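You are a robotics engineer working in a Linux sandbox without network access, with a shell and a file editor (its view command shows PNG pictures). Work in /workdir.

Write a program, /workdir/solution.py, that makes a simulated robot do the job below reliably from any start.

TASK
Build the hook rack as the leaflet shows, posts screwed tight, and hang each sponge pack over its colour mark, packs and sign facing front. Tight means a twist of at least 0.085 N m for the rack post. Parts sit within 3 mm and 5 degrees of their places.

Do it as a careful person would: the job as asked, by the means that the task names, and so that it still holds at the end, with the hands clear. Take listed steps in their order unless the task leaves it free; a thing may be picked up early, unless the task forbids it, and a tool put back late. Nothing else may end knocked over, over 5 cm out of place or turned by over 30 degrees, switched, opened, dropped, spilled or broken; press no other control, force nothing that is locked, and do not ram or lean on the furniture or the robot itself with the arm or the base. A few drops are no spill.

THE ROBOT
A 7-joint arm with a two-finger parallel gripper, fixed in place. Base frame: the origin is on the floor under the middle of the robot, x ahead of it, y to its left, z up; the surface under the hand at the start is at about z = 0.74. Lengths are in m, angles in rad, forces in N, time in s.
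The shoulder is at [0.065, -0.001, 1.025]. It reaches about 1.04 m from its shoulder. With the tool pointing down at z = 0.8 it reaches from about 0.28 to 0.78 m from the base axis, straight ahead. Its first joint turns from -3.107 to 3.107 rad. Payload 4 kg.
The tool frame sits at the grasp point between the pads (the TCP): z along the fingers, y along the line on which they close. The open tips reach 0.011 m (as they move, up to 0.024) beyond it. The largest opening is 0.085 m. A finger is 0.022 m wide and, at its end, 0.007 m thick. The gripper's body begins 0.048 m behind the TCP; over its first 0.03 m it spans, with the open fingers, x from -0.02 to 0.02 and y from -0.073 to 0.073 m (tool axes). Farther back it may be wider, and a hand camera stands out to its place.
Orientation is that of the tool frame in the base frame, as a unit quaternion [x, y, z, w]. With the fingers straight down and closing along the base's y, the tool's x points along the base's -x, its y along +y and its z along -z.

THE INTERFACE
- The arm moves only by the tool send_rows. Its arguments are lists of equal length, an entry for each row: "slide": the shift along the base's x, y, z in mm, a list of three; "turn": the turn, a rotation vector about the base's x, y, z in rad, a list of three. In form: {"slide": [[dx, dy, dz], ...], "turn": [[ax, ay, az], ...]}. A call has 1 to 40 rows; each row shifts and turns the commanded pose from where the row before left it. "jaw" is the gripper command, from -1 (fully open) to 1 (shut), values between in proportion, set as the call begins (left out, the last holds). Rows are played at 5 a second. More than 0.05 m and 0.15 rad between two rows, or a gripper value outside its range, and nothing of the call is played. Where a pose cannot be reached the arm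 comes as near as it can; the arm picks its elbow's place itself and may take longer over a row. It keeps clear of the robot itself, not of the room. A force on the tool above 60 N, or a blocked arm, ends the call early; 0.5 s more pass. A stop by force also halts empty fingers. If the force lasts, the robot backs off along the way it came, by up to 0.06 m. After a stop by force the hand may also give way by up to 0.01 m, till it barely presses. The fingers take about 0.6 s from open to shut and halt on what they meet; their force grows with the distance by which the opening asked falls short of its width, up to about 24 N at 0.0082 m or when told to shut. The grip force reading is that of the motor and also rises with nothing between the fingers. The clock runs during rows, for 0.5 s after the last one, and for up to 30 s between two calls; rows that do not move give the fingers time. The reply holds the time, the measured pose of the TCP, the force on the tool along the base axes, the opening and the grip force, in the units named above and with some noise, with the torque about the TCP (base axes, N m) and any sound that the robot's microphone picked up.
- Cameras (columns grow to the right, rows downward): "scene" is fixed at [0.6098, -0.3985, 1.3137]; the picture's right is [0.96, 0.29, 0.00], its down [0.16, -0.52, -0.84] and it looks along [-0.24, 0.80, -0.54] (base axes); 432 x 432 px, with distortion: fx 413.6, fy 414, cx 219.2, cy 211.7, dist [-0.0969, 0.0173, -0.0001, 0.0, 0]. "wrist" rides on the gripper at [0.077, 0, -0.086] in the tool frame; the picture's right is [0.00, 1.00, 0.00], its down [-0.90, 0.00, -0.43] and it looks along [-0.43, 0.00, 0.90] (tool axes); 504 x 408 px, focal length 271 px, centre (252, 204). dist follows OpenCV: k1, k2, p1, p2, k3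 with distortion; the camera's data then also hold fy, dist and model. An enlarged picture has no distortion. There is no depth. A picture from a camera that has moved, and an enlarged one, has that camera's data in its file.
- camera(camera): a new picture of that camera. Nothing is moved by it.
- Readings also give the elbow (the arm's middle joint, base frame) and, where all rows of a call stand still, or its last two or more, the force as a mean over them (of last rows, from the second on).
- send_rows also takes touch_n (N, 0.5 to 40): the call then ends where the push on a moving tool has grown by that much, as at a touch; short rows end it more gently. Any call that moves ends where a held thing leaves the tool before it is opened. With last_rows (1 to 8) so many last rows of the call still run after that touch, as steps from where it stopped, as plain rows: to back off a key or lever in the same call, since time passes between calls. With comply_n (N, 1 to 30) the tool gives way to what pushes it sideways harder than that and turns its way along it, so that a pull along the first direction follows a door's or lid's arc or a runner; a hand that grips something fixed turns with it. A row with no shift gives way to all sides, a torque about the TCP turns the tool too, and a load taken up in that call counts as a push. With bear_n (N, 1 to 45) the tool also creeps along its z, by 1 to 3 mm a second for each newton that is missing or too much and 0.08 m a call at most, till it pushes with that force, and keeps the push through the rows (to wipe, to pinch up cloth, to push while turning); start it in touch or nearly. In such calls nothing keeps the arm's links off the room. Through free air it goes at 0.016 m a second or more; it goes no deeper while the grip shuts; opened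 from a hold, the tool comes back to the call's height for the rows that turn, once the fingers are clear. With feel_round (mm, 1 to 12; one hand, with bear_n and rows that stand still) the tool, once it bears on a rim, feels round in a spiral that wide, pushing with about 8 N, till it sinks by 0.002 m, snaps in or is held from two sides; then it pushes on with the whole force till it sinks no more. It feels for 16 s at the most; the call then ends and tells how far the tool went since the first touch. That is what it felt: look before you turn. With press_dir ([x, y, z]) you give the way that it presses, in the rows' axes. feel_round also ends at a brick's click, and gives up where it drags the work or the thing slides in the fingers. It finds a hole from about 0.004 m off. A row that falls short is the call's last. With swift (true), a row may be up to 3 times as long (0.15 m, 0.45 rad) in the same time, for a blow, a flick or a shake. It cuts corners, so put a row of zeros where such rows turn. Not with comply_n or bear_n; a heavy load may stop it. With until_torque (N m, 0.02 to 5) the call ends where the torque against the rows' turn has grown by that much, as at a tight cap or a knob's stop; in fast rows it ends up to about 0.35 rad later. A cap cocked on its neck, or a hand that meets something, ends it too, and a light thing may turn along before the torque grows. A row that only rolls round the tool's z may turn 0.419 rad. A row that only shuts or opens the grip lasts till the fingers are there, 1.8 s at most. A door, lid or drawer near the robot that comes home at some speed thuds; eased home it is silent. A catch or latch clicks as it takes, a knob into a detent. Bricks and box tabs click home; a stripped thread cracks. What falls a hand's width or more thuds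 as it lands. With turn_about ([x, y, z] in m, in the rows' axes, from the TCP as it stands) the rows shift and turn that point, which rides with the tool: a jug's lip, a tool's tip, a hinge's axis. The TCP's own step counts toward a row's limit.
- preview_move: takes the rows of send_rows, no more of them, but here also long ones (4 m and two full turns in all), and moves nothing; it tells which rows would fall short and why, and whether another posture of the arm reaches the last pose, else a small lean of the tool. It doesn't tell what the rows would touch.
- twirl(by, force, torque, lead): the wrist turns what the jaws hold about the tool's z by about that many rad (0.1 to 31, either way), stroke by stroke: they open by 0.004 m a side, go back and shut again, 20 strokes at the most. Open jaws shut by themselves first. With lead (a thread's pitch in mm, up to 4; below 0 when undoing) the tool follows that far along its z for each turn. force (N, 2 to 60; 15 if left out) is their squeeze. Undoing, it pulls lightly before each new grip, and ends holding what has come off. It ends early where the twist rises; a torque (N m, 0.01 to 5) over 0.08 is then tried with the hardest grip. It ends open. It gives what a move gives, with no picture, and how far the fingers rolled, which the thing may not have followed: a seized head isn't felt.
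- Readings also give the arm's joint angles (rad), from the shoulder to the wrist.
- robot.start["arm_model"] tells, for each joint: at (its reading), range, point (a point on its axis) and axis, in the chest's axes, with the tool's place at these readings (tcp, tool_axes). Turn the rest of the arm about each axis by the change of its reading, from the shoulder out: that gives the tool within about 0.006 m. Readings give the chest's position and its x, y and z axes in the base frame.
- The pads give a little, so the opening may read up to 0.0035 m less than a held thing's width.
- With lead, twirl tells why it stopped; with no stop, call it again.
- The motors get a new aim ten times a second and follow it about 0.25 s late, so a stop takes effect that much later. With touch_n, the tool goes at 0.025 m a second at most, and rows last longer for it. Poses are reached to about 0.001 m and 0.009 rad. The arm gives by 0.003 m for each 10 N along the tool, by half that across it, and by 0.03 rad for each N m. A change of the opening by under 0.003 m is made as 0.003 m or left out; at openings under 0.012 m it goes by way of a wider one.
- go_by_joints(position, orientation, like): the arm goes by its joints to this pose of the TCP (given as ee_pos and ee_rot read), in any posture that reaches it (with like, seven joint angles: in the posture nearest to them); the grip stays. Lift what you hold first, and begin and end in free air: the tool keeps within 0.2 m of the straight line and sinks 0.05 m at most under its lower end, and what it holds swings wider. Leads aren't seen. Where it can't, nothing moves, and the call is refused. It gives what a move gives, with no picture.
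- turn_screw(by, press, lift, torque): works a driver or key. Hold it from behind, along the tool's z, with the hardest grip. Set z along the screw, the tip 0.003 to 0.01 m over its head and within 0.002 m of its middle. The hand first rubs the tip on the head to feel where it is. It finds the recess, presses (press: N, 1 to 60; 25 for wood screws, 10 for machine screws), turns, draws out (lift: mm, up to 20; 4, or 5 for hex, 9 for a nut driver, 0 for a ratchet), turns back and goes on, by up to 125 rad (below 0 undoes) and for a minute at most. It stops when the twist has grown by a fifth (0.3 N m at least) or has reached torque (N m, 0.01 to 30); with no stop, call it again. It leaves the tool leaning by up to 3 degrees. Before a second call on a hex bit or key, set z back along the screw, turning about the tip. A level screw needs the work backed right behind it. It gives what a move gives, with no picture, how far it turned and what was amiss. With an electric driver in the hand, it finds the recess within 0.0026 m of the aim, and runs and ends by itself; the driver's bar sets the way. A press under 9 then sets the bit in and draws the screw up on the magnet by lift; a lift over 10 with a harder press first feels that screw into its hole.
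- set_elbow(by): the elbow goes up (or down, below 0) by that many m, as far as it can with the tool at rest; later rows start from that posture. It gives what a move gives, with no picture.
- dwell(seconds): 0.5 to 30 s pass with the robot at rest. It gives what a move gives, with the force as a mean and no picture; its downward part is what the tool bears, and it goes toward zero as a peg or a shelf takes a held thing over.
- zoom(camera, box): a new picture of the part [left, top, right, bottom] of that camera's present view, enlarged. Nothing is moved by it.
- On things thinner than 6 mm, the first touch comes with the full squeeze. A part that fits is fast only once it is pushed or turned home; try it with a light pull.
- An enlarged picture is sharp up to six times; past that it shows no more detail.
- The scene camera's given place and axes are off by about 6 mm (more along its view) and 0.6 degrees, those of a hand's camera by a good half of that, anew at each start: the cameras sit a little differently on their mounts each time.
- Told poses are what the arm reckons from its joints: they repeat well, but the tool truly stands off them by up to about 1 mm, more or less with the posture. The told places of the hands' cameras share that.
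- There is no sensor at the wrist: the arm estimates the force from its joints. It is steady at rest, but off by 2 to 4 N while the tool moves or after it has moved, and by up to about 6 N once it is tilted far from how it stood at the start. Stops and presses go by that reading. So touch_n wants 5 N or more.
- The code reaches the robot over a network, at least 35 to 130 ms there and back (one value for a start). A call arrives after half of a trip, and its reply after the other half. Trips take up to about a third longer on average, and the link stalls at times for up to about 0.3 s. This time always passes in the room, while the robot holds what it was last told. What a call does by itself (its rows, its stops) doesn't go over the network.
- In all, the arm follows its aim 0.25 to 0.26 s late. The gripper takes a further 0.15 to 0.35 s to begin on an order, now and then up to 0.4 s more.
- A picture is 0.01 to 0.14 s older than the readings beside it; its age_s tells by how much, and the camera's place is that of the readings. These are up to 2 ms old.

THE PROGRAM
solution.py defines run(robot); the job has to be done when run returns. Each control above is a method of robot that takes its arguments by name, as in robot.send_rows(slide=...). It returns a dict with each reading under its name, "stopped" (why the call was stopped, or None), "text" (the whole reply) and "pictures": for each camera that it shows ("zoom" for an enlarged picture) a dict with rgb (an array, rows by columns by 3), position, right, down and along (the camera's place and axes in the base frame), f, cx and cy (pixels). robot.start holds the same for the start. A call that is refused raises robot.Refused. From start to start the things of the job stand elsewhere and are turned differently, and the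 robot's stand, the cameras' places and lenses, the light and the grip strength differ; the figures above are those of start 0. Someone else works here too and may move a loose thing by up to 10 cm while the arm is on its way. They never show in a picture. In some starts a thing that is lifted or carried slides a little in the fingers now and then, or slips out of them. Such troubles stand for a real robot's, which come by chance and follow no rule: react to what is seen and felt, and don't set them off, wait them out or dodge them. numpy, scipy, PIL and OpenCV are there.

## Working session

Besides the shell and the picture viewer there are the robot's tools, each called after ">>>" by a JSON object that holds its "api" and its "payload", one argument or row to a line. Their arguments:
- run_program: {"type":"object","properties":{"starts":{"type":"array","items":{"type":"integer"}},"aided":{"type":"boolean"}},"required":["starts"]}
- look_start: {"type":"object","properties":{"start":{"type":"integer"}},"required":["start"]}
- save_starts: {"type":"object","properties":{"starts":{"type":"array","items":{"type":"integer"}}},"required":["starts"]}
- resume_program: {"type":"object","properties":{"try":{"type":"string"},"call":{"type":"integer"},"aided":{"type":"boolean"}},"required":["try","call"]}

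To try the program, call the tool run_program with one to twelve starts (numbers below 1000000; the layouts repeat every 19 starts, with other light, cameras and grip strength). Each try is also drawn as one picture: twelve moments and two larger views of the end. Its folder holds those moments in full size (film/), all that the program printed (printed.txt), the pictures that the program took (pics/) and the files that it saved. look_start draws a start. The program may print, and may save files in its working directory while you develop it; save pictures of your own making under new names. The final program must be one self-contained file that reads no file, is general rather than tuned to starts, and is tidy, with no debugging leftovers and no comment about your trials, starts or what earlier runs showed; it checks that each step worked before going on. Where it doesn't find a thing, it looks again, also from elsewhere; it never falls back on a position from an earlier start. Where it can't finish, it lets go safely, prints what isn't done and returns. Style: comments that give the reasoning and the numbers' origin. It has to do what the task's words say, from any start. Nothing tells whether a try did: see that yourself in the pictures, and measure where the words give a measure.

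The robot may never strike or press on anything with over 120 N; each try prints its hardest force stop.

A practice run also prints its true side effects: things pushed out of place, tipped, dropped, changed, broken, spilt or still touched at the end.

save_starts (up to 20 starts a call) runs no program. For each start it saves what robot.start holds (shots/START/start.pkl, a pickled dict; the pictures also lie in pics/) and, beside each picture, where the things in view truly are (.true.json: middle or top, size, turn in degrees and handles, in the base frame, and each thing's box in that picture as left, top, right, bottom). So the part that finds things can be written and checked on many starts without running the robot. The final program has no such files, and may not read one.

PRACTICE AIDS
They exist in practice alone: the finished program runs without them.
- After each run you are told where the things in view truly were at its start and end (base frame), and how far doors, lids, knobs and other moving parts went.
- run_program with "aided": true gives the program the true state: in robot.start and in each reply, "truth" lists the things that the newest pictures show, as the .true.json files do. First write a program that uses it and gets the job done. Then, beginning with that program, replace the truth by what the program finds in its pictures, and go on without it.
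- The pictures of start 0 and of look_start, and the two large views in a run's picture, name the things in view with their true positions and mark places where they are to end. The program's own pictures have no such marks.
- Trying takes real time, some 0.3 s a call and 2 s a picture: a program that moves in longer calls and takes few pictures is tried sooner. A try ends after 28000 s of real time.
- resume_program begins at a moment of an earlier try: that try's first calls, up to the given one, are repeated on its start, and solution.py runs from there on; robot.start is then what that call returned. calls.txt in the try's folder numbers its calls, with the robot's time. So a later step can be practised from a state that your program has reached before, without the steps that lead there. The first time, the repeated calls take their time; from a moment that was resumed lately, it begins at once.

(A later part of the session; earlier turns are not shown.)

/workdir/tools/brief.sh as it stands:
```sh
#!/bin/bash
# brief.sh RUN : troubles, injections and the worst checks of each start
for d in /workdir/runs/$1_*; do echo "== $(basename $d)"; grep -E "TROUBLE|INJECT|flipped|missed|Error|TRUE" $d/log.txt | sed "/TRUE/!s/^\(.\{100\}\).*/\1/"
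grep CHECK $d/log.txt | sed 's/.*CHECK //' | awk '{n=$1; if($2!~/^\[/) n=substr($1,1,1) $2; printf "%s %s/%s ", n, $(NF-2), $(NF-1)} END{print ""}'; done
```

>>> {"api": "run_program", "payload": {
  "starts": [0,1,5,16,17,6],
  "aided": true
}}

```text
start 0: the program ran to its end; ended at 1133 s after 550 calls; force stops 0; side effects: none; picture: runs/017_start0/film.png
truly, at the start (base frame, m): hook rack base middle [0.454, 0.356, 0.751], turned -54.0 degrees; notched bar middle [0.325, 0.207, 0.749], turned -48.0 degrees; saddle hook middle [0.518, 0.135, 0.771], turned -49.0 degrees; saddle hook middle [0.547, 0.101, 0.771], turned -49.0 degrees; saddle hook middle [0.576, 0.067, 0.771], turned -49.0 degrees; pink sponge pack middle [0.285, 0.487, 0.785], turned -48.0 degrees; orange sponge pack middle [0.426, 0.595, 0.785], turned -80.0 degrees; purple sponge pack middle [0.184, 0.34, 0.785], turned -29.0 degrees; hook rack sign middle [0.375, 0.274, 0.766], turned -41.0 degrees; rack post middle [0.63, 0.217, 0.75], turned -93.0 degrees; rack post middle [0.666, 0.153, 0.818], turned 148.0 degrees; face powder box middle [0.039, 0.52, 0.752], turned -45.0 degrees; address label middle [0.214, 0.653, 0.815], turned -45.0 degrees; mascara box middle [0.106, 0.601, 0.751], turned -45.0 degrees; label feeder middle [0.259, 0.697, 0.777], turned -45.0 degrees; brown carton right bottom flap middle [-0.048, 0.638, 0.744], turned to -0.0 degrees (shut 90.0, open 0.0)
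truly, at the end (base frame, m): hook rack base middle [0.455, 0.356, 0.751], turned -54.0 degrees; notched bar middle [0.483, 0.377, 0.882], turned -54.0 degrees; saddle hook middle [0.501, 0.304, 0.876], turned -54.0 degrees; saddle hook middle [0.418, 0.417, 0.876], turned -54.0 degrees; saddle hook middle [0.46, 0.361, 0.876], turned -54.0 degrees; pink sponge pack middle [0.415, 0.414, 0.837], turned -53.0 degrees; orange sponge pack middle [0.456, 0.358, 0.837], turned -52.0 degrees; purple sponge pack middle [0.498, 0.302, 0.837], turned -51.0 degrees; hook rack sign middle [0.482, 0.376, 0.917], turned -54.0 degrees; rack post middle [0.557, 0.276, 0.831], turned -62.0 degrees; rack post middle [0.409, 0.478, 0.831], turned -166.0 degrees; hook holder middle [0.564, 0.116, 0.76], turned -48.0 degrees
truly, parts that move: brown carton right bottom flap turns from 90 (shut) to 0 (open) degrees: -0 at the start, -0 to -0 on the way, -0 at the end; brown carton right top flap turns from 90 (shut) to 0 (open) degrees: -0 at the start, -0 to -0 on the way, -0 at the end; brown carton back bottom flap turns from 90 (shut) to 0 (open) degrees: 0 at the start, 0 to 0 on the way, 0 at the end; brown carton right wall turns from 90 (shut) to 0 (open) degrees: 2 at the start, 2 to 2 on the way, 2 at the end
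Setback: the arm stopped: stopped in row 7: the held thing left the tool; the c
Setback: the sign isn't in its place
Setback: the bar isn't in its place
Setback: there is no way to grip the bar
Setback: there is no way to grip the bar
Setback: there is no way to grip the bar
('NOT DONE', 'bar')

start 1: the program ran to its end; ended at 1077 s after 481 calls; force stops 0; side effects: none; picture: runs/017_start1/film.png
truly, at the start (base frame, m): hook rack base middle [0.542, 0.308, 0.751], turned 126.0 degrees; notched bar middle [0.367, 0.169, 0.749], turned -37.0 degrees; saddle hook middle [0.567, 0.018, 0.771], turned -22.0 degrees; saddle hook middle [0.608, 0.001, 0.771], turned -22.0 degrees; saddle hook middle [0.65, -0.016, 0.771], turned -22.0 degrees; pink sponge pack middle [0.309, 0.378, 0.785], turned -41.0 degrees; orange sponge pack middle [0.326, 0.466, 0.785], turned -81.0 degrees; purple sponge pack middle [0.236, 0.346, 0.785], turned -4.0 degrees; hook rack sign middle [0.431, 0.227, 0.766], turned -50.0 degrees; rack post middle [0.72, 0.2, 0.818], turned 125.0 degrees; rack post middle [0.773, 0.133, 0.75], turned 39.0 degrees; address label middle [0.285, 0.582, 0.815], turned -45.0 degrees
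truly, at the end (base frame, m): hook rack base middle [0.542, 0.308, 0.751], turned 126.0 degrees; notched bar middle [0.514, 0.288, 0.881], turned -54.0 degrees; saddle hook middle [0.538, 0.305, 0.876], turned 126.0 degrees; saddle hook middle [0.496, 0.361, 0.876], turned 126.0 degrees; saddle hook middle [0.579, 0.248, 0.876], turned 126.0 degrees; pink sponge pack middle [0.582, 0.251, 0.838], turned 127.0 degrees; orange sponge pack middle [0.542, 0.307, 0.838], turned 125.0 degrees; purple sponge pack middle [0.499, 0.363, 0.838], turned 127.0 degrees; hook rack sign middle [0.514, 0.288, 0.916], turned 126.0 degrees; rack post middle [0.588, 0.187, 0.831], turned 128.0 degrees; rack post middle [0.44, 0.389, 0.831], turned -62.0 degrees; hook holder middle [0.617, 0.022, 0.76], turned -22.0 degrees; address label middle [0.285, 0.582, 0.815], turned -45.0 degrees; face powder box middle [0.11, 0.449, 0.752], turned -45.0 degrees
truly, parts that move: brown carton right top flap turns from 90 (shut) to 0 (open) degrees: -0 at the start, -0 to -0 on the way, -0 at the end; brown carton back bottom flap turns from 90 (shut) to 0 (open) degrees: 0 at the start, 0 to 0 on the way, 0 at the end; brown carton right wall turns from 90 (shut) to 0 (open) degrees: 2 at the start, 2 to 2 on the way, 2 at the end; brown carton right bottom flap turns from 90 (shut) to 0 (open) degrees: -0 at the start, -0 to -0 on the way, -0 at the end; brown carton back wall turns from 90 (shut) to 0 (open) degrees: 178 at the start, 178 to 178 on the way, 178 at the end
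Setback: the middle pack isn't in its place
Setback: the arm stopped: stopped in row 8: the held thing left the tool; the c
DONE

start 5: the program ran to its end; ended at 889 s after 387 calls; force stops 0; side effects: none; picture: runs/017_start5/film.png
truly, at the start (base frame, m): hook rack base middle [0.465, 0.463, 0.751], turned -55.0 degrees; notched bar middle [0.494, 0.606, 0.749], turned -48.0 degrees; saddle hook middle [0.538, 0.224, 0.771], turned -19.0 degrees; saddle hook middle [0.581, 0.21, 0.771], turned -19.0 degrees; saddle hook middle [0.623, 0.196, 0.771], turned -19.0 degrees; pink sponge pack middle [0.25, 0.587, 0.785], turned -64.0 degrees; orange sponge pack middle [0.342, 0.674, 0.785], turned 152.0 degrees; purple sponge pack middle [0.176, 0.486, 0.785], turned -164.0 degrees; hook rack sign middle [0.388, 0.355, 0.766], turned -40.0 degrees; rack post middle [0.688, 0.347, 0.818], turned 100.0 degrees; rack post middle [0.69, 0.267, 0.818], turned 155.0 degrees; hook holder middle [0.588, 0.231, 0.76], turned -19.0 degrees; lip balm middle [0.714, 0.085, 0.773], turned -45.0 degrees; face cream jar middle [0.765, 0.136, 0.762], turned -45.0 degrees; roll-on perfume middle [0.813, 0.184, 0.78], turned -45.0 degrees; serum bottle middle [0.857, 0.228, 0.784], turned -45.0 degrees
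truly, at the end (base frame, m): hook rack base middle [0.465, 0.463, 0.751], turned -55.0 degrees; notched bar middle [0.493, 0.483, 0.882], turned -55.0 degrees; saddle hook middle [0.43, 0.524, 0.876], turned -55.0 degrees; saddle hook middle [0.47, 0.466, 0.876], turned -55.0 degrees; saddle hook middle [0.51, 0.409, 0.876], turned -55.0 degrees; pink sponge pack middle [0.428, 0.523, 0.837], turned -55.0 degrees; orange sponge pack middle [0.467, 0.464, 0.837], turned -55.0 degrees; purple sponge pack middle [0.507, 0.407, 0.837], turned -55.0 degrees; hook rack sign middle [0.493, 0.482, 0.917], turned -55.0 degrees; rack post middle [0.423, 0.586, 0.831], turned 144.0 degrees; rack post middle [0.565, 0.38, 0.831], turned 167.0 degrees; hook holder middle [0.587, 0.229, 0.76], turned -19.0 degrees
truly, parts that move: brown carton back wall turns from 90 (shut) to 0 (open) degrees: 178 at the start, 178 to 178 on the way, 178 at the end; brown carton right wall turns from 90 (shut) to 0 (open) degrees: 2 at the start, 2 to 2 on the way, 2 at the end; brown carton back bottom flap turns from 90 (shut) to 0 (open) degrees: 0 at the start, 0 to 0 on the way, 0 at the end; brown carton right bottom flap turns from 90 (shut) to 0 (open) degrees: -0 at the start, -0 to -0 on the way, -0 at the end; brown carton right top flap turns from 90 (shut) to 0 (open) degrees: -0 at the start, -0 to -0 on the way, -0 at the end
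DONE

start 16: the program ran to its end; ended at 1062 s after 437 calls; force stops 0; side effects: none; picture: runs/017_start16/film.png
truly, at the start (base frame, m): hook rack base middle [0.507, 0.474, 0.751], turned 159.0 degrees; notched bar middle [0.404, 0.304, 0.749], turned 131.0 degrees; saddle hook middle [0.554, 0.207, 0.771], turned -46.0 degrees; saddle hook middle [0.585, 0.174, 0.771], turned -46.0 degrees; saddle hook middle [0.616, 0.142, 0.771], turned -46.0 degrees; pink sponge pack middle [0.329, 0.574, 0.785], turned 18.0 degrees; orange sponge pack middle [0.352, 0.653, 0.785], turned -20.0 degrees; purple sponge pack middle [0.19, 0.494, 0.785], turned -41.0 degrees; hook rack sign middle [0.403, 0.378, 0.766], turned -44.0 degrees; rack post middle [0.629, 0.284, 0.818], turned 158.0 degrees; rack post middle [0.713, 0.303, 0.75], turned 98.0 degrees; hook holder middle [0.6, 0.189, 0.76], turned -46.0 degrees
truly, at the end (base frame, m): hook rack base middle [0.508, 0.475, 0.751], turned 159.0 degrees; notched bar middle [0.496, 0.442, 0.881], turned -21.0 degrees; saddle hook middle [0.507, 0.469, 0.876], turned 159.0 degrees; saddle hook middle [0.572, 0.444, 0.876], turned 159.0 degrees; saddle hook middle [0.442, 0.495, 0.876], turned 159.0 degrees; pink sponge pack middle [0.573, 0.446, 0.838], turned 159.0 degrees; orange sponge pack middle [0.508, 0.473, 0.838], turned 159.0 degrees; purple sponge pack middle [0.443, 0.498, 0.838], turned 158.0 degrees; hook rack sign middle [0.496, 0.443, 0.916], turned 159.0 degrees; rack post middle [0.612, 0.397, 0.831], turned 178.0 degrees; rack post middle [0.379, 0.488, 0.831], turned 174.0 degrees; hook holder middle [0.601, 0.19, 0.76], turned -47.0 degrees
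truly, parts that move: brown carton right top flap turns from 90 (shut) to 0 (open) degrees: -0 at the start, -0 to -0 on the way, -0 at the end; brown carton right bottom flap turns from 90 (shut) to 0 (open) degrees: -0 at the start, -0 to -0 on the way, -0 at the end; brown carton right wall turns from 90 (shut) to 0 (open) degrees: 2 at the start, 2 to 2 on the way, 2 at the end; brown carton back bottom flap turns from 90 (shut) to 0 (open) degrees: 0 at the start, 0 to 0 on the way, 0 at the end
DONE

start 17: the program ran to its end; ended at 1014 s after 428 calls; force stops 0; side effects: none; picture: runs/017_start17/film.png
truly, at the start (base frame, m): hook rack base middle [0.494, 0.395, 0.751], turned -35.0 degrees; notched bar middle [0.331, 0.287, 0.749], turned -44.0 degrees; saddle hook middle [0.492, 0.178, 0.746], turned -135.0 degrees; saddle hook middle [0.558, 0.117, 0.771], turned -54.0 degrees; saddle hook middle [0.584, 0.08, 0.771], turned -54.0 degrees; pink sponge pack middle [0.297, 0.489, 0.785], turned -37.0 degrees; orange sponge pack middle [0.333, 0.54, 0.785], turned -65.0 degrees; purple sponge pack middle [0.184, 0.398, 0.785], turned -48.0 degrees; hook rack sign middle [0.405, 0.3, 0.766], turned -45.0 degrees; rack post middle [0.699, 0.293, 0.818], turned 105.0 degrees; rack post middle [0.677, 0.225, 0.75], turned 171.0 degrees; label feeder middle [0.294, 0.733, 0.777], turned -45.0 degrees; hook rack leaflet middle [0.696, 0.571, 0.873], turned -29.0 degrees; hook holder middle [0.575, 0.13, 0.76], turned -54.0 degrees
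truly, at the end (base frame, m): hook rack base middle [0.494, 0.396, 0.751], turned -35.0 degrees; notched bar middle [0.514, 0.424, 0.882], turned 145.0 degrees; saddle hook middle [0.555, 0.361, 0.875], turned -35.0 degrees; saddle hook middle [0.44, 0.441, 0.875], turned -35.0 degrees; saddle hook middle [0.498, 0.401, 0.875], turned -35.0 degrees; pink sponge pack middle [0.438, 0.438, 0.836], turned -35.0 degrees; orange sponge pack middle [0.496, 0.398, 0.837], turned -36.0 degrees; purple sponge pack middle [0.184, 0.398, 0.785], turned -48.0 degrees; hook rack sign middle [0.405, 0.3, 0.766], turned -45.0 degrees; rack post middle [0.411, 0.496, 0.831], turned -12.0 degrees; rack post middle [0.617, 0.353, 0.831], turned -70.0 degrees; face powder box middle [0.074, 0.555, 0.752], turned -45.0 degrees
truly, parts that move: brown carton back top flap turns from 90 (shut) to 0 (open) degrees: 0 at the start, 0 to 0 on the way, 0 at the end; brown carton back wall turns from 90 (shut) to 0 (open) degrees: 178 at the start, 178 to 178 on the way, 178 at the end; brown carton back bottom flap turns from 90 (shut) to 0 (open) degrees: 0 at the start, 0 to 0 on the way, 0 at the end; brown carton right top flap turns from 90 (shut) to 0 (open) degrees: -0 at the start, -0 to -0 on the way, -0 at the end; brown carton right wall turns from 90 (shut) to 0 (open) degrees: 2 at the start, 2 to 2 on the way, 2 at the end; brown carton right bottom flap turns from 90 (shut) to 0 (open) degrees: -0 at the start, -0 to -0 on the way, -0 at the end
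Setback: the arm fell short of a pose
Setback: the arm fell short of a pose
Setback: the arm fell short of a pose
Setback: the arm fell short of a pose
Setback: the arm fell short of a pose
Setback: it found no way there; nothing moved
('NOT DONE', 'right pack')
^^^
  File "solution.py", line 1795, in g
    return f(**kw)
           ~~~~~~~~~~~~^^
Refused: it found no way there; nothing moved

start 6: the program ran to its end; ended at 1056 s after 456 calls; force stops 0; side effects: none; picture: runs/017_start6/film.png
truly, at the start (base frame, m): hook rack base middle [0.519, 0.291, 0.751], turned -46.0 degrees; notched bar middle [0.498, 0.072, 0.749], turned -47.0 degrees; saddle hook middle [0.609, 0.058, 0.771], turned -41.0 degrees; saddle hook middle [0.642, 0.028, 0.771], turned -41.0 degrees; saddle hook middle [0.676, -0.002, 0.771], turned -41.0 degrees; pink sponge pack middle [0.318, 0.404, 0.785], turned -51.0 degrees; orange sponge pack middle [0.418, 0.522, 0.785], turned -75.0 degrees; purple sponge pack middle [0.256, 0.37, 0.785], turned -21.0 degrees; hook rack sign middle [0.431, 0.225, 0.766], turned 136.0 degrees; rack post middle [0.74, 0.159, 0.75], turned -7.0 degrees; rack post middle [0.75, 0.12, 0.75], turned 4.0 degrees; hook holder middle [0.657, 0.044, 0.76], turned -41.0 degrees; hook rack leaflet middle [0.717, 0.454, 0.873], turned -40.0 degrees
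truly, at the end (base frame, m): hook rack base middle [0.519, 0.292, 0.751], turned -46.0 degrees; notched bar middle [0.545, 0.316, 0.882], turned -46.0 degrees; saddle hook middle [0.572, 0.245, 0.876], turned -46.0 degrees; saddle hook middle [0.524, 0.296, 0.876], turned -46.0 degrees; saddle hook middle [0.475, 0.346, 0.876], turned -46.0 degrees; pink sponge pack middle [0.472, 0.343, 0.837], turned -46.0 degrees; orange sponge pack middle [0.521, 0.293, 0.837], turned -45.0 degrees; purple sponge pack middle [0.569, 0.242, 0.837], turned -47.0 degrees; hook rack sign middle [0.544, 0.315, 0.917], turned -46.0 degrees; rack post middle [0.631, 0.226, 0.831], turned -98.0 degrees; rack post middle [0.458, 0.406, 0.831], turned -64.0 degrees; hook holder middle [0.657, 0.044, 0.76], turned -41.0 degrees; face powder box middle [0.11, 0.449, 0.752], turned -45.0 degrees; address label middle [0.285, 0.582, 0.815], turned -45.0 degrees
truly, parts that move: brown carton right top flap turns from 90 (shut) to 0 (open) degrees: -0 at the start, -0 to -0 on the way, -0 at the end; brown carton right wall turns from 90 (shut) to 0 (open) degrees: 2 at the start, 2 to 2 on the way, 2 at the end; brown carton right bottom flap turns from 90 (shut) to 0 (open) degrees: -0 at the start, -0 to -0 on the way, -0 at the end; brown carton back bottom flap turns from 90 (shut) to 0 (open) degrees: 0 at the start, 0 to 0 on the way, 0 at the end
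Setback: there is no way to grip the post
DONE
```

```bash
cd /workdir; bash tools/brief.sh 017
```

```text
== 017_start0
[209] TROUBLE the arm stopped: stopped in row 7: the held thing left the tool; the commanded pose is
[493] TROUBLE the sign isn't in its place
[527] TROUBLE the bar isn't in its place
[534] TROUBLE there is no way to grip the bar
[541] TROUBLE there is no way to grip the bar
[548] TROUBLE there is no way to grip the bar
[550] TRUE bar[-1,35,142]y0t2 hook[69,7,136]y0t6 hook[-71,6,136]y0t6 hook[-1,7,136]y0t6 pack[-70,2,97]y1t1 pack[-1,2,97]y2t1 pack[69,3,97]y3t1 sign[0,34,177]y0t2 post[125,35,91]y-8t0 post[-126,34,91]y-112t0
lpost 1.2/0.54 rpost 1.1/0.54 bar 0.5/0.64 lhook 1.1/0.74 mhook 0.9/0.75 rhook 0.8/0.72 lpack 0.8/0.66 mpack 1.2/0.66 rpack 1.6/0.63 sign 3.2/0.58 sign 3.0/0.74 sign 1.0/0.68 rpack 1.2/0.58 mpack 0.8/0.61 lpack 0.8/0.6 rhook 1.9/0.49 mhook 1.8/0.54 lhook 1.6/0.54 bar 2.3/0.73 
== 017_start1
[338] TROUBLE the middle pack isn't in its place
[431] TROUBLE the arm stopped: stopped in row 8: the held thing left the tool; the commanded pose is
[481] TRUE bar[0,34,141]y-180t1 hook[0,5,136]y0t5 hook[70,6,136]y0t5 hook[-70,5,136]y0t5 pack[-70,1,98]y1t1 pack[-1,1,98]y-1t1 pack[70,2,98]y1t1 sign[0,34,176]y0t1 post[-125,34,91]y2t0 post[125,35,91]y172t0
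lpost 1.3/0.64 rpost 1.6/0.68 bar 0.4/0.75 lhook 0.4/0.7 mhook 0.9/0.66 rhook 0.6/0.69 lpack 2.1/0.7 mpack 3.0/0.66 mpack 1.7/0.7 rpack 2.3/0.72 sign 1.1/0.85 sign 0.7/0.83 rpack 2.6/0.61 mpack 1.0/0.55 lpack 1.0/0.57 rhook 0.7/0.5 mhook 1.1/0.49 lhook 0.6/0.49 bar 0.6/0.65 rpost 2.2/0.6 lpost 2.6/0.62 
== 017_start16
[437] TRUE bar[-1,35,141]y-180t1 hook[-1,6,136]y0t5 hook[-71,6,136]y0t5 hook[69,5,136]y0t5 pack[-71,4,98]y0t1 pack[-1,2,98]y0t1 pack[69,2,98]y-1t1 sign[0,34,176]y0t1 post[-125,36,91]y19t0 post[125,34,91]y15t0
lpost 0.7/0.58 rpost 0.9/0.6 bar 0.4/0.71 lhook 1.0/0.7 mhook 0.6/0.72 rhook 0.6/0.71 lpack 1.9/0.68 mpack 0.9/0.71 rpack 1.2/0.64 sign 0.7/0.82 sign 0.8/0.84 rpack 1.6/0.6 mpack 1.3/0.58 lpack 2.6/0.65 rhook 0.9/0.48 mhook 0.8/0.51 lhook 1.1/0.52 bar 1.1/0.72 rpost 1.2/0.61 lpost 0.4/0.57 
== 017_start17
[392] missed [  1.97  19.96 -13.44] [-0.    0.03 -0.  ] [0.59, 0.778, -2.051, 2.37, 0.977, 1.417, -1
[392] TROUBLE the arm fell short of a pose
[404] missed [18.32  3.    0.29] [-0.    0.01 -0.  ] [0.202, -0.597, -0.89, 2.381, -0.552, 0.911, 0.
[404] TROUBLE the arm fell short of a pose
[408] missed [  7.17 -68.1   50.93] [ 0.   -0.08  0.02] [0.201, -0.511, -0.986, 2.375, -0.518, 0.82,
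[408] TROUBLE the arm fell short of a pose
[412] missed [  2.27 -30.2   26.93] [-0.   -0.03  0.01] [0.003, -0.258, -1.395, 2.346, -0.33, 0.595,
[412] TROUBLE the arm fell short of a pose
[423] missed [10.26  1.06 -0.45] [0. 0. 0.] [0.014, 0.412, -2.182, 2.384, 0.754, 1.035, -1.33]
[423] TROUBLE the arm fell short of a pose
[424] flipped [-0.009, 0.501, -2.403, 2.257, 0.667, 1.304, -1.347]
[426] TROUBLE it found no way there; nothing moved
[426] flipped [-0.009, 0.501, -2.403, 2.257, 0.667, 1.304, -1.347]
lpost 0.9/0.62 rpost 1.2/0.66 bar 0.4/0.72 lhook 0.8/0.65 mhook 0.8/0.75 rhook 0.8/0.74 lpack 0.7/0.68 mpack 1.5/0.72 
== 017_start5
[387] TRUE bar[0,34,142]y0t3 hook[-70,6,136]y0t6 hook[0,6,136]y0t6 hook[70,6,136]y0t6 pack[-70,4,97]y0t1 pack[0,2,97]y0t1 pack[70,2,97]y0t1 sign[0,34,177]y0t3 post[-125,36,91]y-161t0 post[125,34,91]y-138t0
lpost 0.8/0.62 rpost 0.8/0.64 bar 0.3/0.76 lhook 0.8/0.71 mhook 0.9/0.74 rhook 0.8/0.69 lpack 1.1/0.75 mpack 0.9/0.74 rpack 0.7/0.72 sign 2.2/0.84 sign 3.1/0.8 rpack 1.1/0.69 mpack 0.6/0.71 lpack 1.6/0.68 rhook 1.2/0.57 mhook 1.2/0.62 lhook 0.9/0.62 bar 2.7/0.7 rpost 1.6/0.58 lpost 2.4/0.6 
== 017_start6
[137] TROUBLE there is no way to grip the post
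[456] TRUE bar[1,35,142]y0t3 hook[71,5,136]y0t6 hook[1,6,136]y0t6 hook[-69,6,136]y0t6 pack[-69,2,97]y0t1 pack[1,2,97]y1t1 pack[71,1,97]y-1t1 sign[1,34,177]y0t3 post[125,35,91]y-52t0 post[-124,35,91]y-18t0
lpost 0.5/0.63 rpost 1.3/0.61 bar 0.3/0.71 lhook 0.7/0.76 mhook 1.0/0.74 rhook 0.7/0.76 lpack 0.4/0.68 mpack 1.1/0.72 rpack 0.5/0.75 sign 2.9/0.82 sign 2.2/0.76 rpack 0.3/0.7 mpack 0.9/0.68 lpack 0.8/0.63 rhook 1.6/0.61 mhook 1.3/0.54 lhook 1.5/0.53 bar 2.8/0.71 rpost 2.1/0.59 lpost 1.1/0.64 
```

```bash
cd /workdir; for s in 5 6 1 16; do echo "-- $s"; awk '/SNAP 9 /{f=1} f' runs/017_start$s/log.txt | grep -E "SNAP 9 |short|pushed|CHECK (sign|bar|middle hook)|left the" | cut -c1-100; done; echo "-- 0"; awk '/SNAP 9 /{f=1} f' runs/017_start0/log.txt | grep -E "short|pushed|CHECK (sign|bar|middle hook)" | cut -c1-100; echo "-- 17"; awk '/SNAP 8 0/{f=1} f' runs/017_start17/log.txt | head -8 | cut -c1-220
```

```text
-- 5
[348] SNAP 9 0 time 810.9
[370] short 3.14 3.23 [-1.6 -0.3  4.7]
[379] CHECK sign [-0.15 -1.26  1.79] [ 2.44 -0.13  0.01] 2.2 0.84 864.4
[385] CHECK sign [ 0.02 -1.53  2.73] [ 1.42  0.43 -0.06] 3.1 0.8 873.6
[385] CHECK middle hook [ 0.48 -0.91 -0.66] [ 2.88 -0.1   0.02] 1.2 0.62 873.6
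[385] CHECK bar [-0.24 -1.04  2.48] [2.71 0.16 0.04] 2.7 0.7 873.6
-- 6
[418] SNAP 9 1 time 973.7
[439] short 0.61 1.4 [-1.1  0.8  4.8]
[448] CHECK sign [-0.14 -1.77  2.25] [ 2.76 -0.34 -0.1 ] 2.9 0.82 1030.1
[454] CHECK sign [-0.28 -1.23  1.85] [ 1.49 -0.44  0.07] 2.2 0.76 1038.7
[454] CHECK middle hook [-0.   -0.81 -0.97] [ 3.25  0.01 -0.29] 1.3 0.54 1038.7
[454] CHECK bar [ 0.03 -1.1   2.56] [ 3.16 -0.63 -0.22] 2.8 0.71 1038.7
-- 1
[415] SNAP 9 1 time 952.5
[431] stopped [456.8 194.3 957.6] [ 0.5  0.1 -1.1] 0.0 stopped in row 8: the held thing left the too
[431] TROUBLE the arm stopped: stopped in row 8: the held thing left the tool; the commanded pose is
[433] SNAP 9 2 time 984.0
[464] short 3.22 2.92 [-0.7 -0.6  4.6]
[473] CHECK sign [-0.3  -0.05  1.05] [ 1.33 -0.06 -0.09] 1.1 0.85 1050.8
[479] CHECK sign [-0.23 -0.08  0.63] [ 1.36  0.02 -0.05] 0.7 0.83 1059.1
[479] CHECK middle hook [-0.79 -0.01 -0.75] [2.04 0.24 0.22] 1.1 0.49 1059.1
[479] CHECK bar [-0.07  0.1   0.57] [ 0.99 -0.06  0.05] 0.6 0.65 1059.1
-- 16
[383] SNAP 9 0 time 958.4
[418] short 6.49 5.09 [-1.4  0.   4.4]
[420] pushed 5.23 [0.6 0.5 9.1]
[429] CHECK sign [ 0.02 -0.17  0.65] [ 0.88  0.18 -0.11] 0.7 0.82 1033.8
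[435] CHECK sign [-0.04 -0.08  0.77] [ 0.79 -0.08  0.03] 0.8 0.84 1043.1
[435] CHECK middle hook [-0.29 -0.03 -0.73] [1.07 0.21 0.53] 0.8 0.51 1043.1
[435] CHECK bar [-0.1   0.16  1.06] [ 0.13 -0.08  0.01] 1.1 0.72 1043.1
-- 0
[484] short 1.69 1.66 [-0.9 -1.3  1. ]
[493] CHECK sign [-0.77 -2.85  1.2 ] [ 0.42 -0.19 -0.05] 3.2 0.58 1027.6
[512] short 2.24 1.75 [-0.9 -3.4 -0.1]
[521] CHECK sign [ 0.13 -1.93  2.28] [2.21 0.76 0.18] 3.0 0.74 1074.6
[527] CHECK sign [ 0.29 -0.62  0.71] [ 1.13  0.27 -0.19] 1.0 0.68 1082.8
[527] CHECK middle hook [-0.64 -0.63 -1.54] [2.74 0.91 0.09] 1.8 0.54 1082.8
[527] CHECK bar [ 0.28  2.2  -0.74] [-7.46 -0.61 -0.54] 2.3 0.73 1082.8
-- 17
[383] SNAP 8 0 time 947.6
[389] close pack [184.2 398.1 739.7] yaw 132.1 z[ 0. -0.  1.] 0.81 [ 0.   -0.88  0.01]
[391] elbow 0.9 [0.571, 0.759, -2.033, 2.374, 0.983, 1.384, -1.773] [0.572, 0.761, -2.03, 2.37, 0.981, 1.386, -1.77] [-0.1  0.1 -0.1]
[392] missed [  1.97  19.96 -13.44] [-0.    0.03 -0.  ] [0.59, 0.778, -2.051, 2.37, 0.977, 1.417, -1.794]
[392] TROUBLE the arm fell short of a pose
[393] SNAP 8 1 time 964.6
[395] elbow 3.3 [0.644, 0.977, -1.838, 2.327, 1.229, 1.391, -1.77] [0.92, 0.175, -0.813, 2.332, 0.518, 0.503, -0.878] [-0.1  0.   0.2]
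[399] elbow 0.9 [0.091, 0.192, -0.895, 2.33, 0.169, 0.447, 0.168] [0.089, 0.192, -0.895, 2.33, 0.169, 0.447, 0.168] [0.  0.1 0.1]
```

```bash
cd /workdir && ls && wc -l src/*.py && cat src/a_head.py src/f_arm.py
```

```text
cal0.npy
cal17.npy
pics
runs
shots
solution.py
src
start0
tools
view
   87 src/a_head.py
  135 src/b_shape.py
   78 src/c_models.py
  188 src/d_vision.py
  194 src/e_find.py
  167 src/f_arm.py
  299 src/g_scene.py
  611 src/h_job.py
   64 src/y_debug.py
   17 src/z_run.py
 1840 total
"""Build the hook rack: posts, notched bar, hooks, sponge packs, sign.

The wrist camera is first calibrated on the rack's base. The parts are then found by matching
models of their edges to its pictures. Each part is measured closely before it is gripped, once
more in the fingers before it is fitted, and again after it has been let go.

Lengths are in mm and angles in rad unless a name or a comment says otherwise. A pose is a
4 x 4 matrix in the robot's base frame.
"""
import itertools
from functools import cached_property, lru_cache

import cv2
import numpy as np
from scipy.optimize import linprog
from scipy.spatial import ConvexHull
from scipy.spatial.transform import Rotation

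X, Y, Z = np.eye(3)
DEG = np.pi / 180
TABLE = 740.0  # height of the work surface, as given with the robot


class Trouble(Exception):
    """A step didn't work out. The caller looks afresh and tries again."""


# ---------------------------------------------------------------- poses

def unit(v):
    return v / np.maximum(np.linalg.norm(v, axis=-1, keepdims=True), 1e-9)


def cross(a, b):
    """As np.cross, which is slow for single vectors."""
    return np.array([a[1] * b[2] - a[2] * b[1], a[2] * b[0] - a[0] * b[2], a[0] * b[1] - a[1] * b[0]])


def pose(place=(0, 0, 0), axes=np.eye(3)):
    T = np.eye(4)
    T[:3, :3], T[:3, 3] = axes, place
    return T


def shift(x=0.0, y=0.0, z=0.0):
    return pose((x, y, z))


def turn(vector, about=(0, 0, 0)):
    """The rotation by a rotation vector about a point."""
    R = cv2.Rodrigues(np.asarray(vector, float))[0]
    return pose(about - R @ about, R)


def rotvec(T):
    return Rotation.from_matrix(T[:3, :3]).as_rotvec()


def inv(T):
    return pose(-T[:3, :3].T @ T[:3, 3], T[:3, :3].T)


def apply(T, points):
    return np.asarray(points, float) @ T[:3, :3].T + T[:3, 3]


def frame(z, y):
    """Axes (as columns) with the given z, and with y as near to the given one as can be."""
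    x = unit(np.cross(y, z))
    return np.column_stack([x, np.cross(unit(z), x), unit(z)])


def heading(angle):
    return np.array([np.cos(angle), np.sin(angle), 0.0])


def bearing(v):
    return np.arctan2(v[1], v[0])


def wrap(angle):
    return (angle + np.pi) % (2 * np.pi) - np.pi


def angle_between(a, b):
    return np.arccos(np.clip(unit(a) @ unit(b), -1, 1))


# ---------------------------------------------------------------- moving the arm

def tool_axes(yaw, pitch=0.0):
    """Fingers down with the camera on the side of yaw; pitch tips the fingers toward that side."""
    return (turn(Z * yaw) @ turn(-Y * pitch))[:3, :3] @ np.diag([1.0, -1.0, -1.0])


def tool_yaw(T):
    """The tool's turn about the vertical, whatever its lean."""
    return np.arctan2(T[1, 0] + T[0, 1], T[0, 0] - T[1, 1])


def glide(a, b, speed, spin=None, bow=np.zeros(3)):
    """One pose a row from a to b, easing in and out. speed is the peak in mm a row.

    spin is the turn about the vertical, for when it isn't to go the short way round. bow is how
    far the way's middle lies off the straight line.
    """
    spin = wrap(tool_yaw(b) - tool_yaw(a)) if spin is None else spin
    lean = rotvec(inv(a) @ turn(-Z * spin) @ b)
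    way = b[:3, 3] - a[:3, 3]
    # A row may turn 0.15 rad; the easing's peak is 1.5 times its mean.
    n = int(1.5 * max(np.linalg.norm(way + 2 * bow) / speed, (abs(spin) + np.linalg.norm(lean)) / 0.14)) + 1
    shares = [t * t * (3 - 2 * t) for t in np.arange(1, n + 1) / n]
    return [pose(a[:3, 3] + s * way + 4 * s * (1 - s) * bow, (turn(Z * spin * s) @ a @ turn(lean * s))[:3, :3])
            for s in shares]


LEAST_BACK = 30  # the hand starts and ends a grip at least this far back along its fingers


class Arm:
    """The robot's controls in terms of tool poses."""

    def __init__(self, robot):
        self.robot = robot
        self.note(robot.start)
        model = robot.start["arm_model"]
        joints = 1000 * (np.array(model["point"]) + robot.start["chest position"])
        self.shoulder = np.array([*joints[0, :2], joints[1, 2]])
        self.upper, self.fore, self.wrist = (np.linalg.norm(a - b) for a, b in (
            (joints[1], joints[3]), (joints[3], joints[5]), (joints[5], self.tool[:3, 3])))
        self.mount = np.eye(4)  # how the wrist camera truly sits, seen from where it is told to
        self.whole = View(robot.start["pictures"]["wrist"])
        self.size = np.array(self.whole.rgb.shape[1::-1])
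        self.lens = inv(self.tool) @ self.whole.told

    def note(self, reply):
        self.reply = reply
        self.tool = pose(1000 * np.array(reply["ee_pos"]), Rotation.from_quat(reply["ee_rot"]).as_matrix())
        self.opening = 1000 * reply["grip_width"]
        self.force = np.array(reply["contact_force"])
        return reply["stopped"]

    def azimuth(self, T):
        return bearing(T[:3, 3] - self.wrist * T[:3, 2] - self.shoulder)

    def posture(self, T):
        """The wrist's distance from the shoulder, and the last three joints' angles with the elbow on top."""
        x, z = T[:3, 0], T[:3, 2]
        span = T[:3, 3] - self.wrist * z - self.shoulder
        d = np.linalg.norm(span)
        out, aside = span / d, heading(bearing(span) + np.pi / 2)
        along = min((d * d + self.fore ** 2 - self.upper ** 2) / (2 * d * self.fore), 1)
        forearm = along * out - np.sqrt(max(1 - along ** 2, 0)) * cross(out, aside)
        hinge = unit(cross(forearm, z))
        return (d, np.arctan2(-z @ aside, z @ cross(aside, forearm)), angle_between(forearm, z),
                np.arctan2(x @ hinge, x @ cross(z, hinge)))

    def strain(self, T):
        """0 for an easy pose, more near the joints' limits, infinite out of reach."""
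        d, twist, bend, roll = self.posture(T)
        # The wrist bends by 2.04 at most, and flips over if it is led past straight.
        if not (280 < d < self.upper + self.fore - 12 and 0.25 < bend < 1.9 and abs(twist) < 2.1):
            return np.inf
        # A straight elbow makes the joints whirl; the last joint stops at 3.05.
        return (max(0, d - 690) / 30 + max(0, 0.5 - bend) * 4 + max(0, bend - 1.6) * 3
                + max(0, abs(twist) - 1.3) * 2 + max(0, abs(roll) - 2.3) * 1.5)

    def can_follow(self, poses):
        """Whether all are within reach, without winding up the last joint. The elbow lends it a little."""
        rolls = np.unwrap([self.reply["joint angles"][6], *(self.posture(T)[3] for T in poses)])
        return all(self.strain(T) < np.inf for T in poses) and abs(rolls[-1]) < 3.25 and np.abs(rolls).max() < 3.5

    def raise_elbow(self):
        """The elbow drifts sideways as the hand turns, until some joint meets its limit."""
        if abs(self.reply["joint angles"][2]) > 0.7 and abs(self.posture(self.tool)[3]) < 2.8:
            t, q, T = self.reply['time_s'], self.reply['joint angles'], self.tool  #DBG
            self.note(self.robot.set_elbow(by=0.3))
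            LOG('elbow', round(self.reply['time_s'] - t, 1), q, self.reply['joint angles'], (self.tool - T)[:3, 3])

    @property
    def flipped(self):
        _, _, elbow, _, twist, bend, _ = self.reply["joint angles"]
        return abs(elbow) > 2.2 or abs(twist) > 2.4 or bend < 0

    def play(self, poses, rest=2, **options):
        """Go through the poses, one a row, then rest for some rows. Tells why it was stopped."""
        poses = [self.tool, *poses]
        poses += poses[-1:] * rest
        slides = [(b[:3, 3] - a[:3, 3]).tolist() for a, b in zip(poses, poses[1:])]
        turns = [rotvec(b @ inv(a)).tolist() for a, b in zip(poses, poses[1:])]
        for i in range(0, len(slides), 40):
            stopped = self.note(self.robot.send_rows(slide=slides[i:i + 40], turn=turns[i:i + 40], **options))
            if stopped:
                LOG('stopped', self.tool[:3, 3], self.force, self.opening, stopped[:90], self.reply.get('sound'))
                return stopped
        return None

    def move(self, goal, speed=20, **options):
        return self.play(glide(self.tool, goal, speed), **options)

    def jaws(self, opening):
        self.play([], rest=1, jaw=float(np.clip(1 - opening / 42.5, -1, 1)))

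    def view(self, picture):
        view = View(picture, self.mount, opening=self.opening)
        view.tool = view.told @ inv(self.lens)
        KEEP(view, picture)
        return view

    def zoom(self, low, high):
        return self.robot.zoom(camera="wrist", box=np.round([*low, *high]).astype(int).tolist())["pictures"]["zoom"]

    def picture(self):
        return self.view(self.robot.camera(camera="wrist")["pictures"]["wrist"])

    def close_up(self, points):
        """A picture enlarged to frame the points."""
        self.whole.told = self.tool @ self.lens
        self.whole.remount(self.mount)
        pixels = np.clip(self.whole.project(points)[0], 0, self.size)
        half = self.size / 2 * np.clip(((np.ptp(pixels, axis=0) + 24) / self.size).max(), 0.25, 1)
        middle = np.clip((pixels.min(0) + pixels.max(0)) / 2, half, self.size - half)
        return self.view(self.zoom(middle - half, middle + half))

    def mosaic(self):
        """The whole view twice as fine, put together from its enlarged quarters."""
        half = self.size / 2
        tiles = [[self.zoom(half * (i, j), half * (i + 1, j + 1)) for i in (0, 1)] for j in (0, 1)]
        return self.view(dict(tiles[0][0], rgb=stitch(*(tile["rgb"] for row in tiles for tile in row))))

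    def viewpoint(self, eye, yaw, pitch):
        """The tool pose that puts the camera at a place, leant further if it is far out."""
        T = pose(axes=tool_axes(yaw, pitch * DEG))
        return self.within_reach(pose(eye - (T @ self.lens)[:3, 3]) @ T, eye)

    def within_reach(self, T, about):
        """The pose, leant in or out about a point as far as the arm needs to reach it with ease."""
        axis = np.cross(heading(bearing(about - self.shoulder)), Z)
        leans = sorted(range(-20, 45, 4), key=abs)
        return min((turn(axis * lean * DEG, about) @ T for lean in leans), key=lambda P: max(self.strain(P), 0.3))

    def drawn_back(self, T, by):
        """The pose drawn back along the fingers by that much, or as far as the arm's reach allows."""
        poses = [T @ shift(z=-back) for back in np.linspace(by, LEAST_BACK, 5)]
        return min(poses, key=lambda P: max(self.strain(P), 0.8))

    def unwind(self, azimuth):
        """Go high over the table by the joints, into the plain posture with the elbow up."""
        self.move(shift(z=max(0, 1090 - self.tool[2, 3])) @ self.tool, 40)
        place = self.shoulder + 400 * heading(azimuth) + 65 * Z
        quaternion = Rotation.from_matrix(tool_axes(azimuth, 20 * DEG)).as_quat()
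        self.note(self.robot.go_by_joints(position=(place / 1000).tolist(), orientation=quaternion.tolist(),
                                          like=[float(azimuth), 0.0, 0.0, 1.8, 0.0, 1.0, 0.0]))
```

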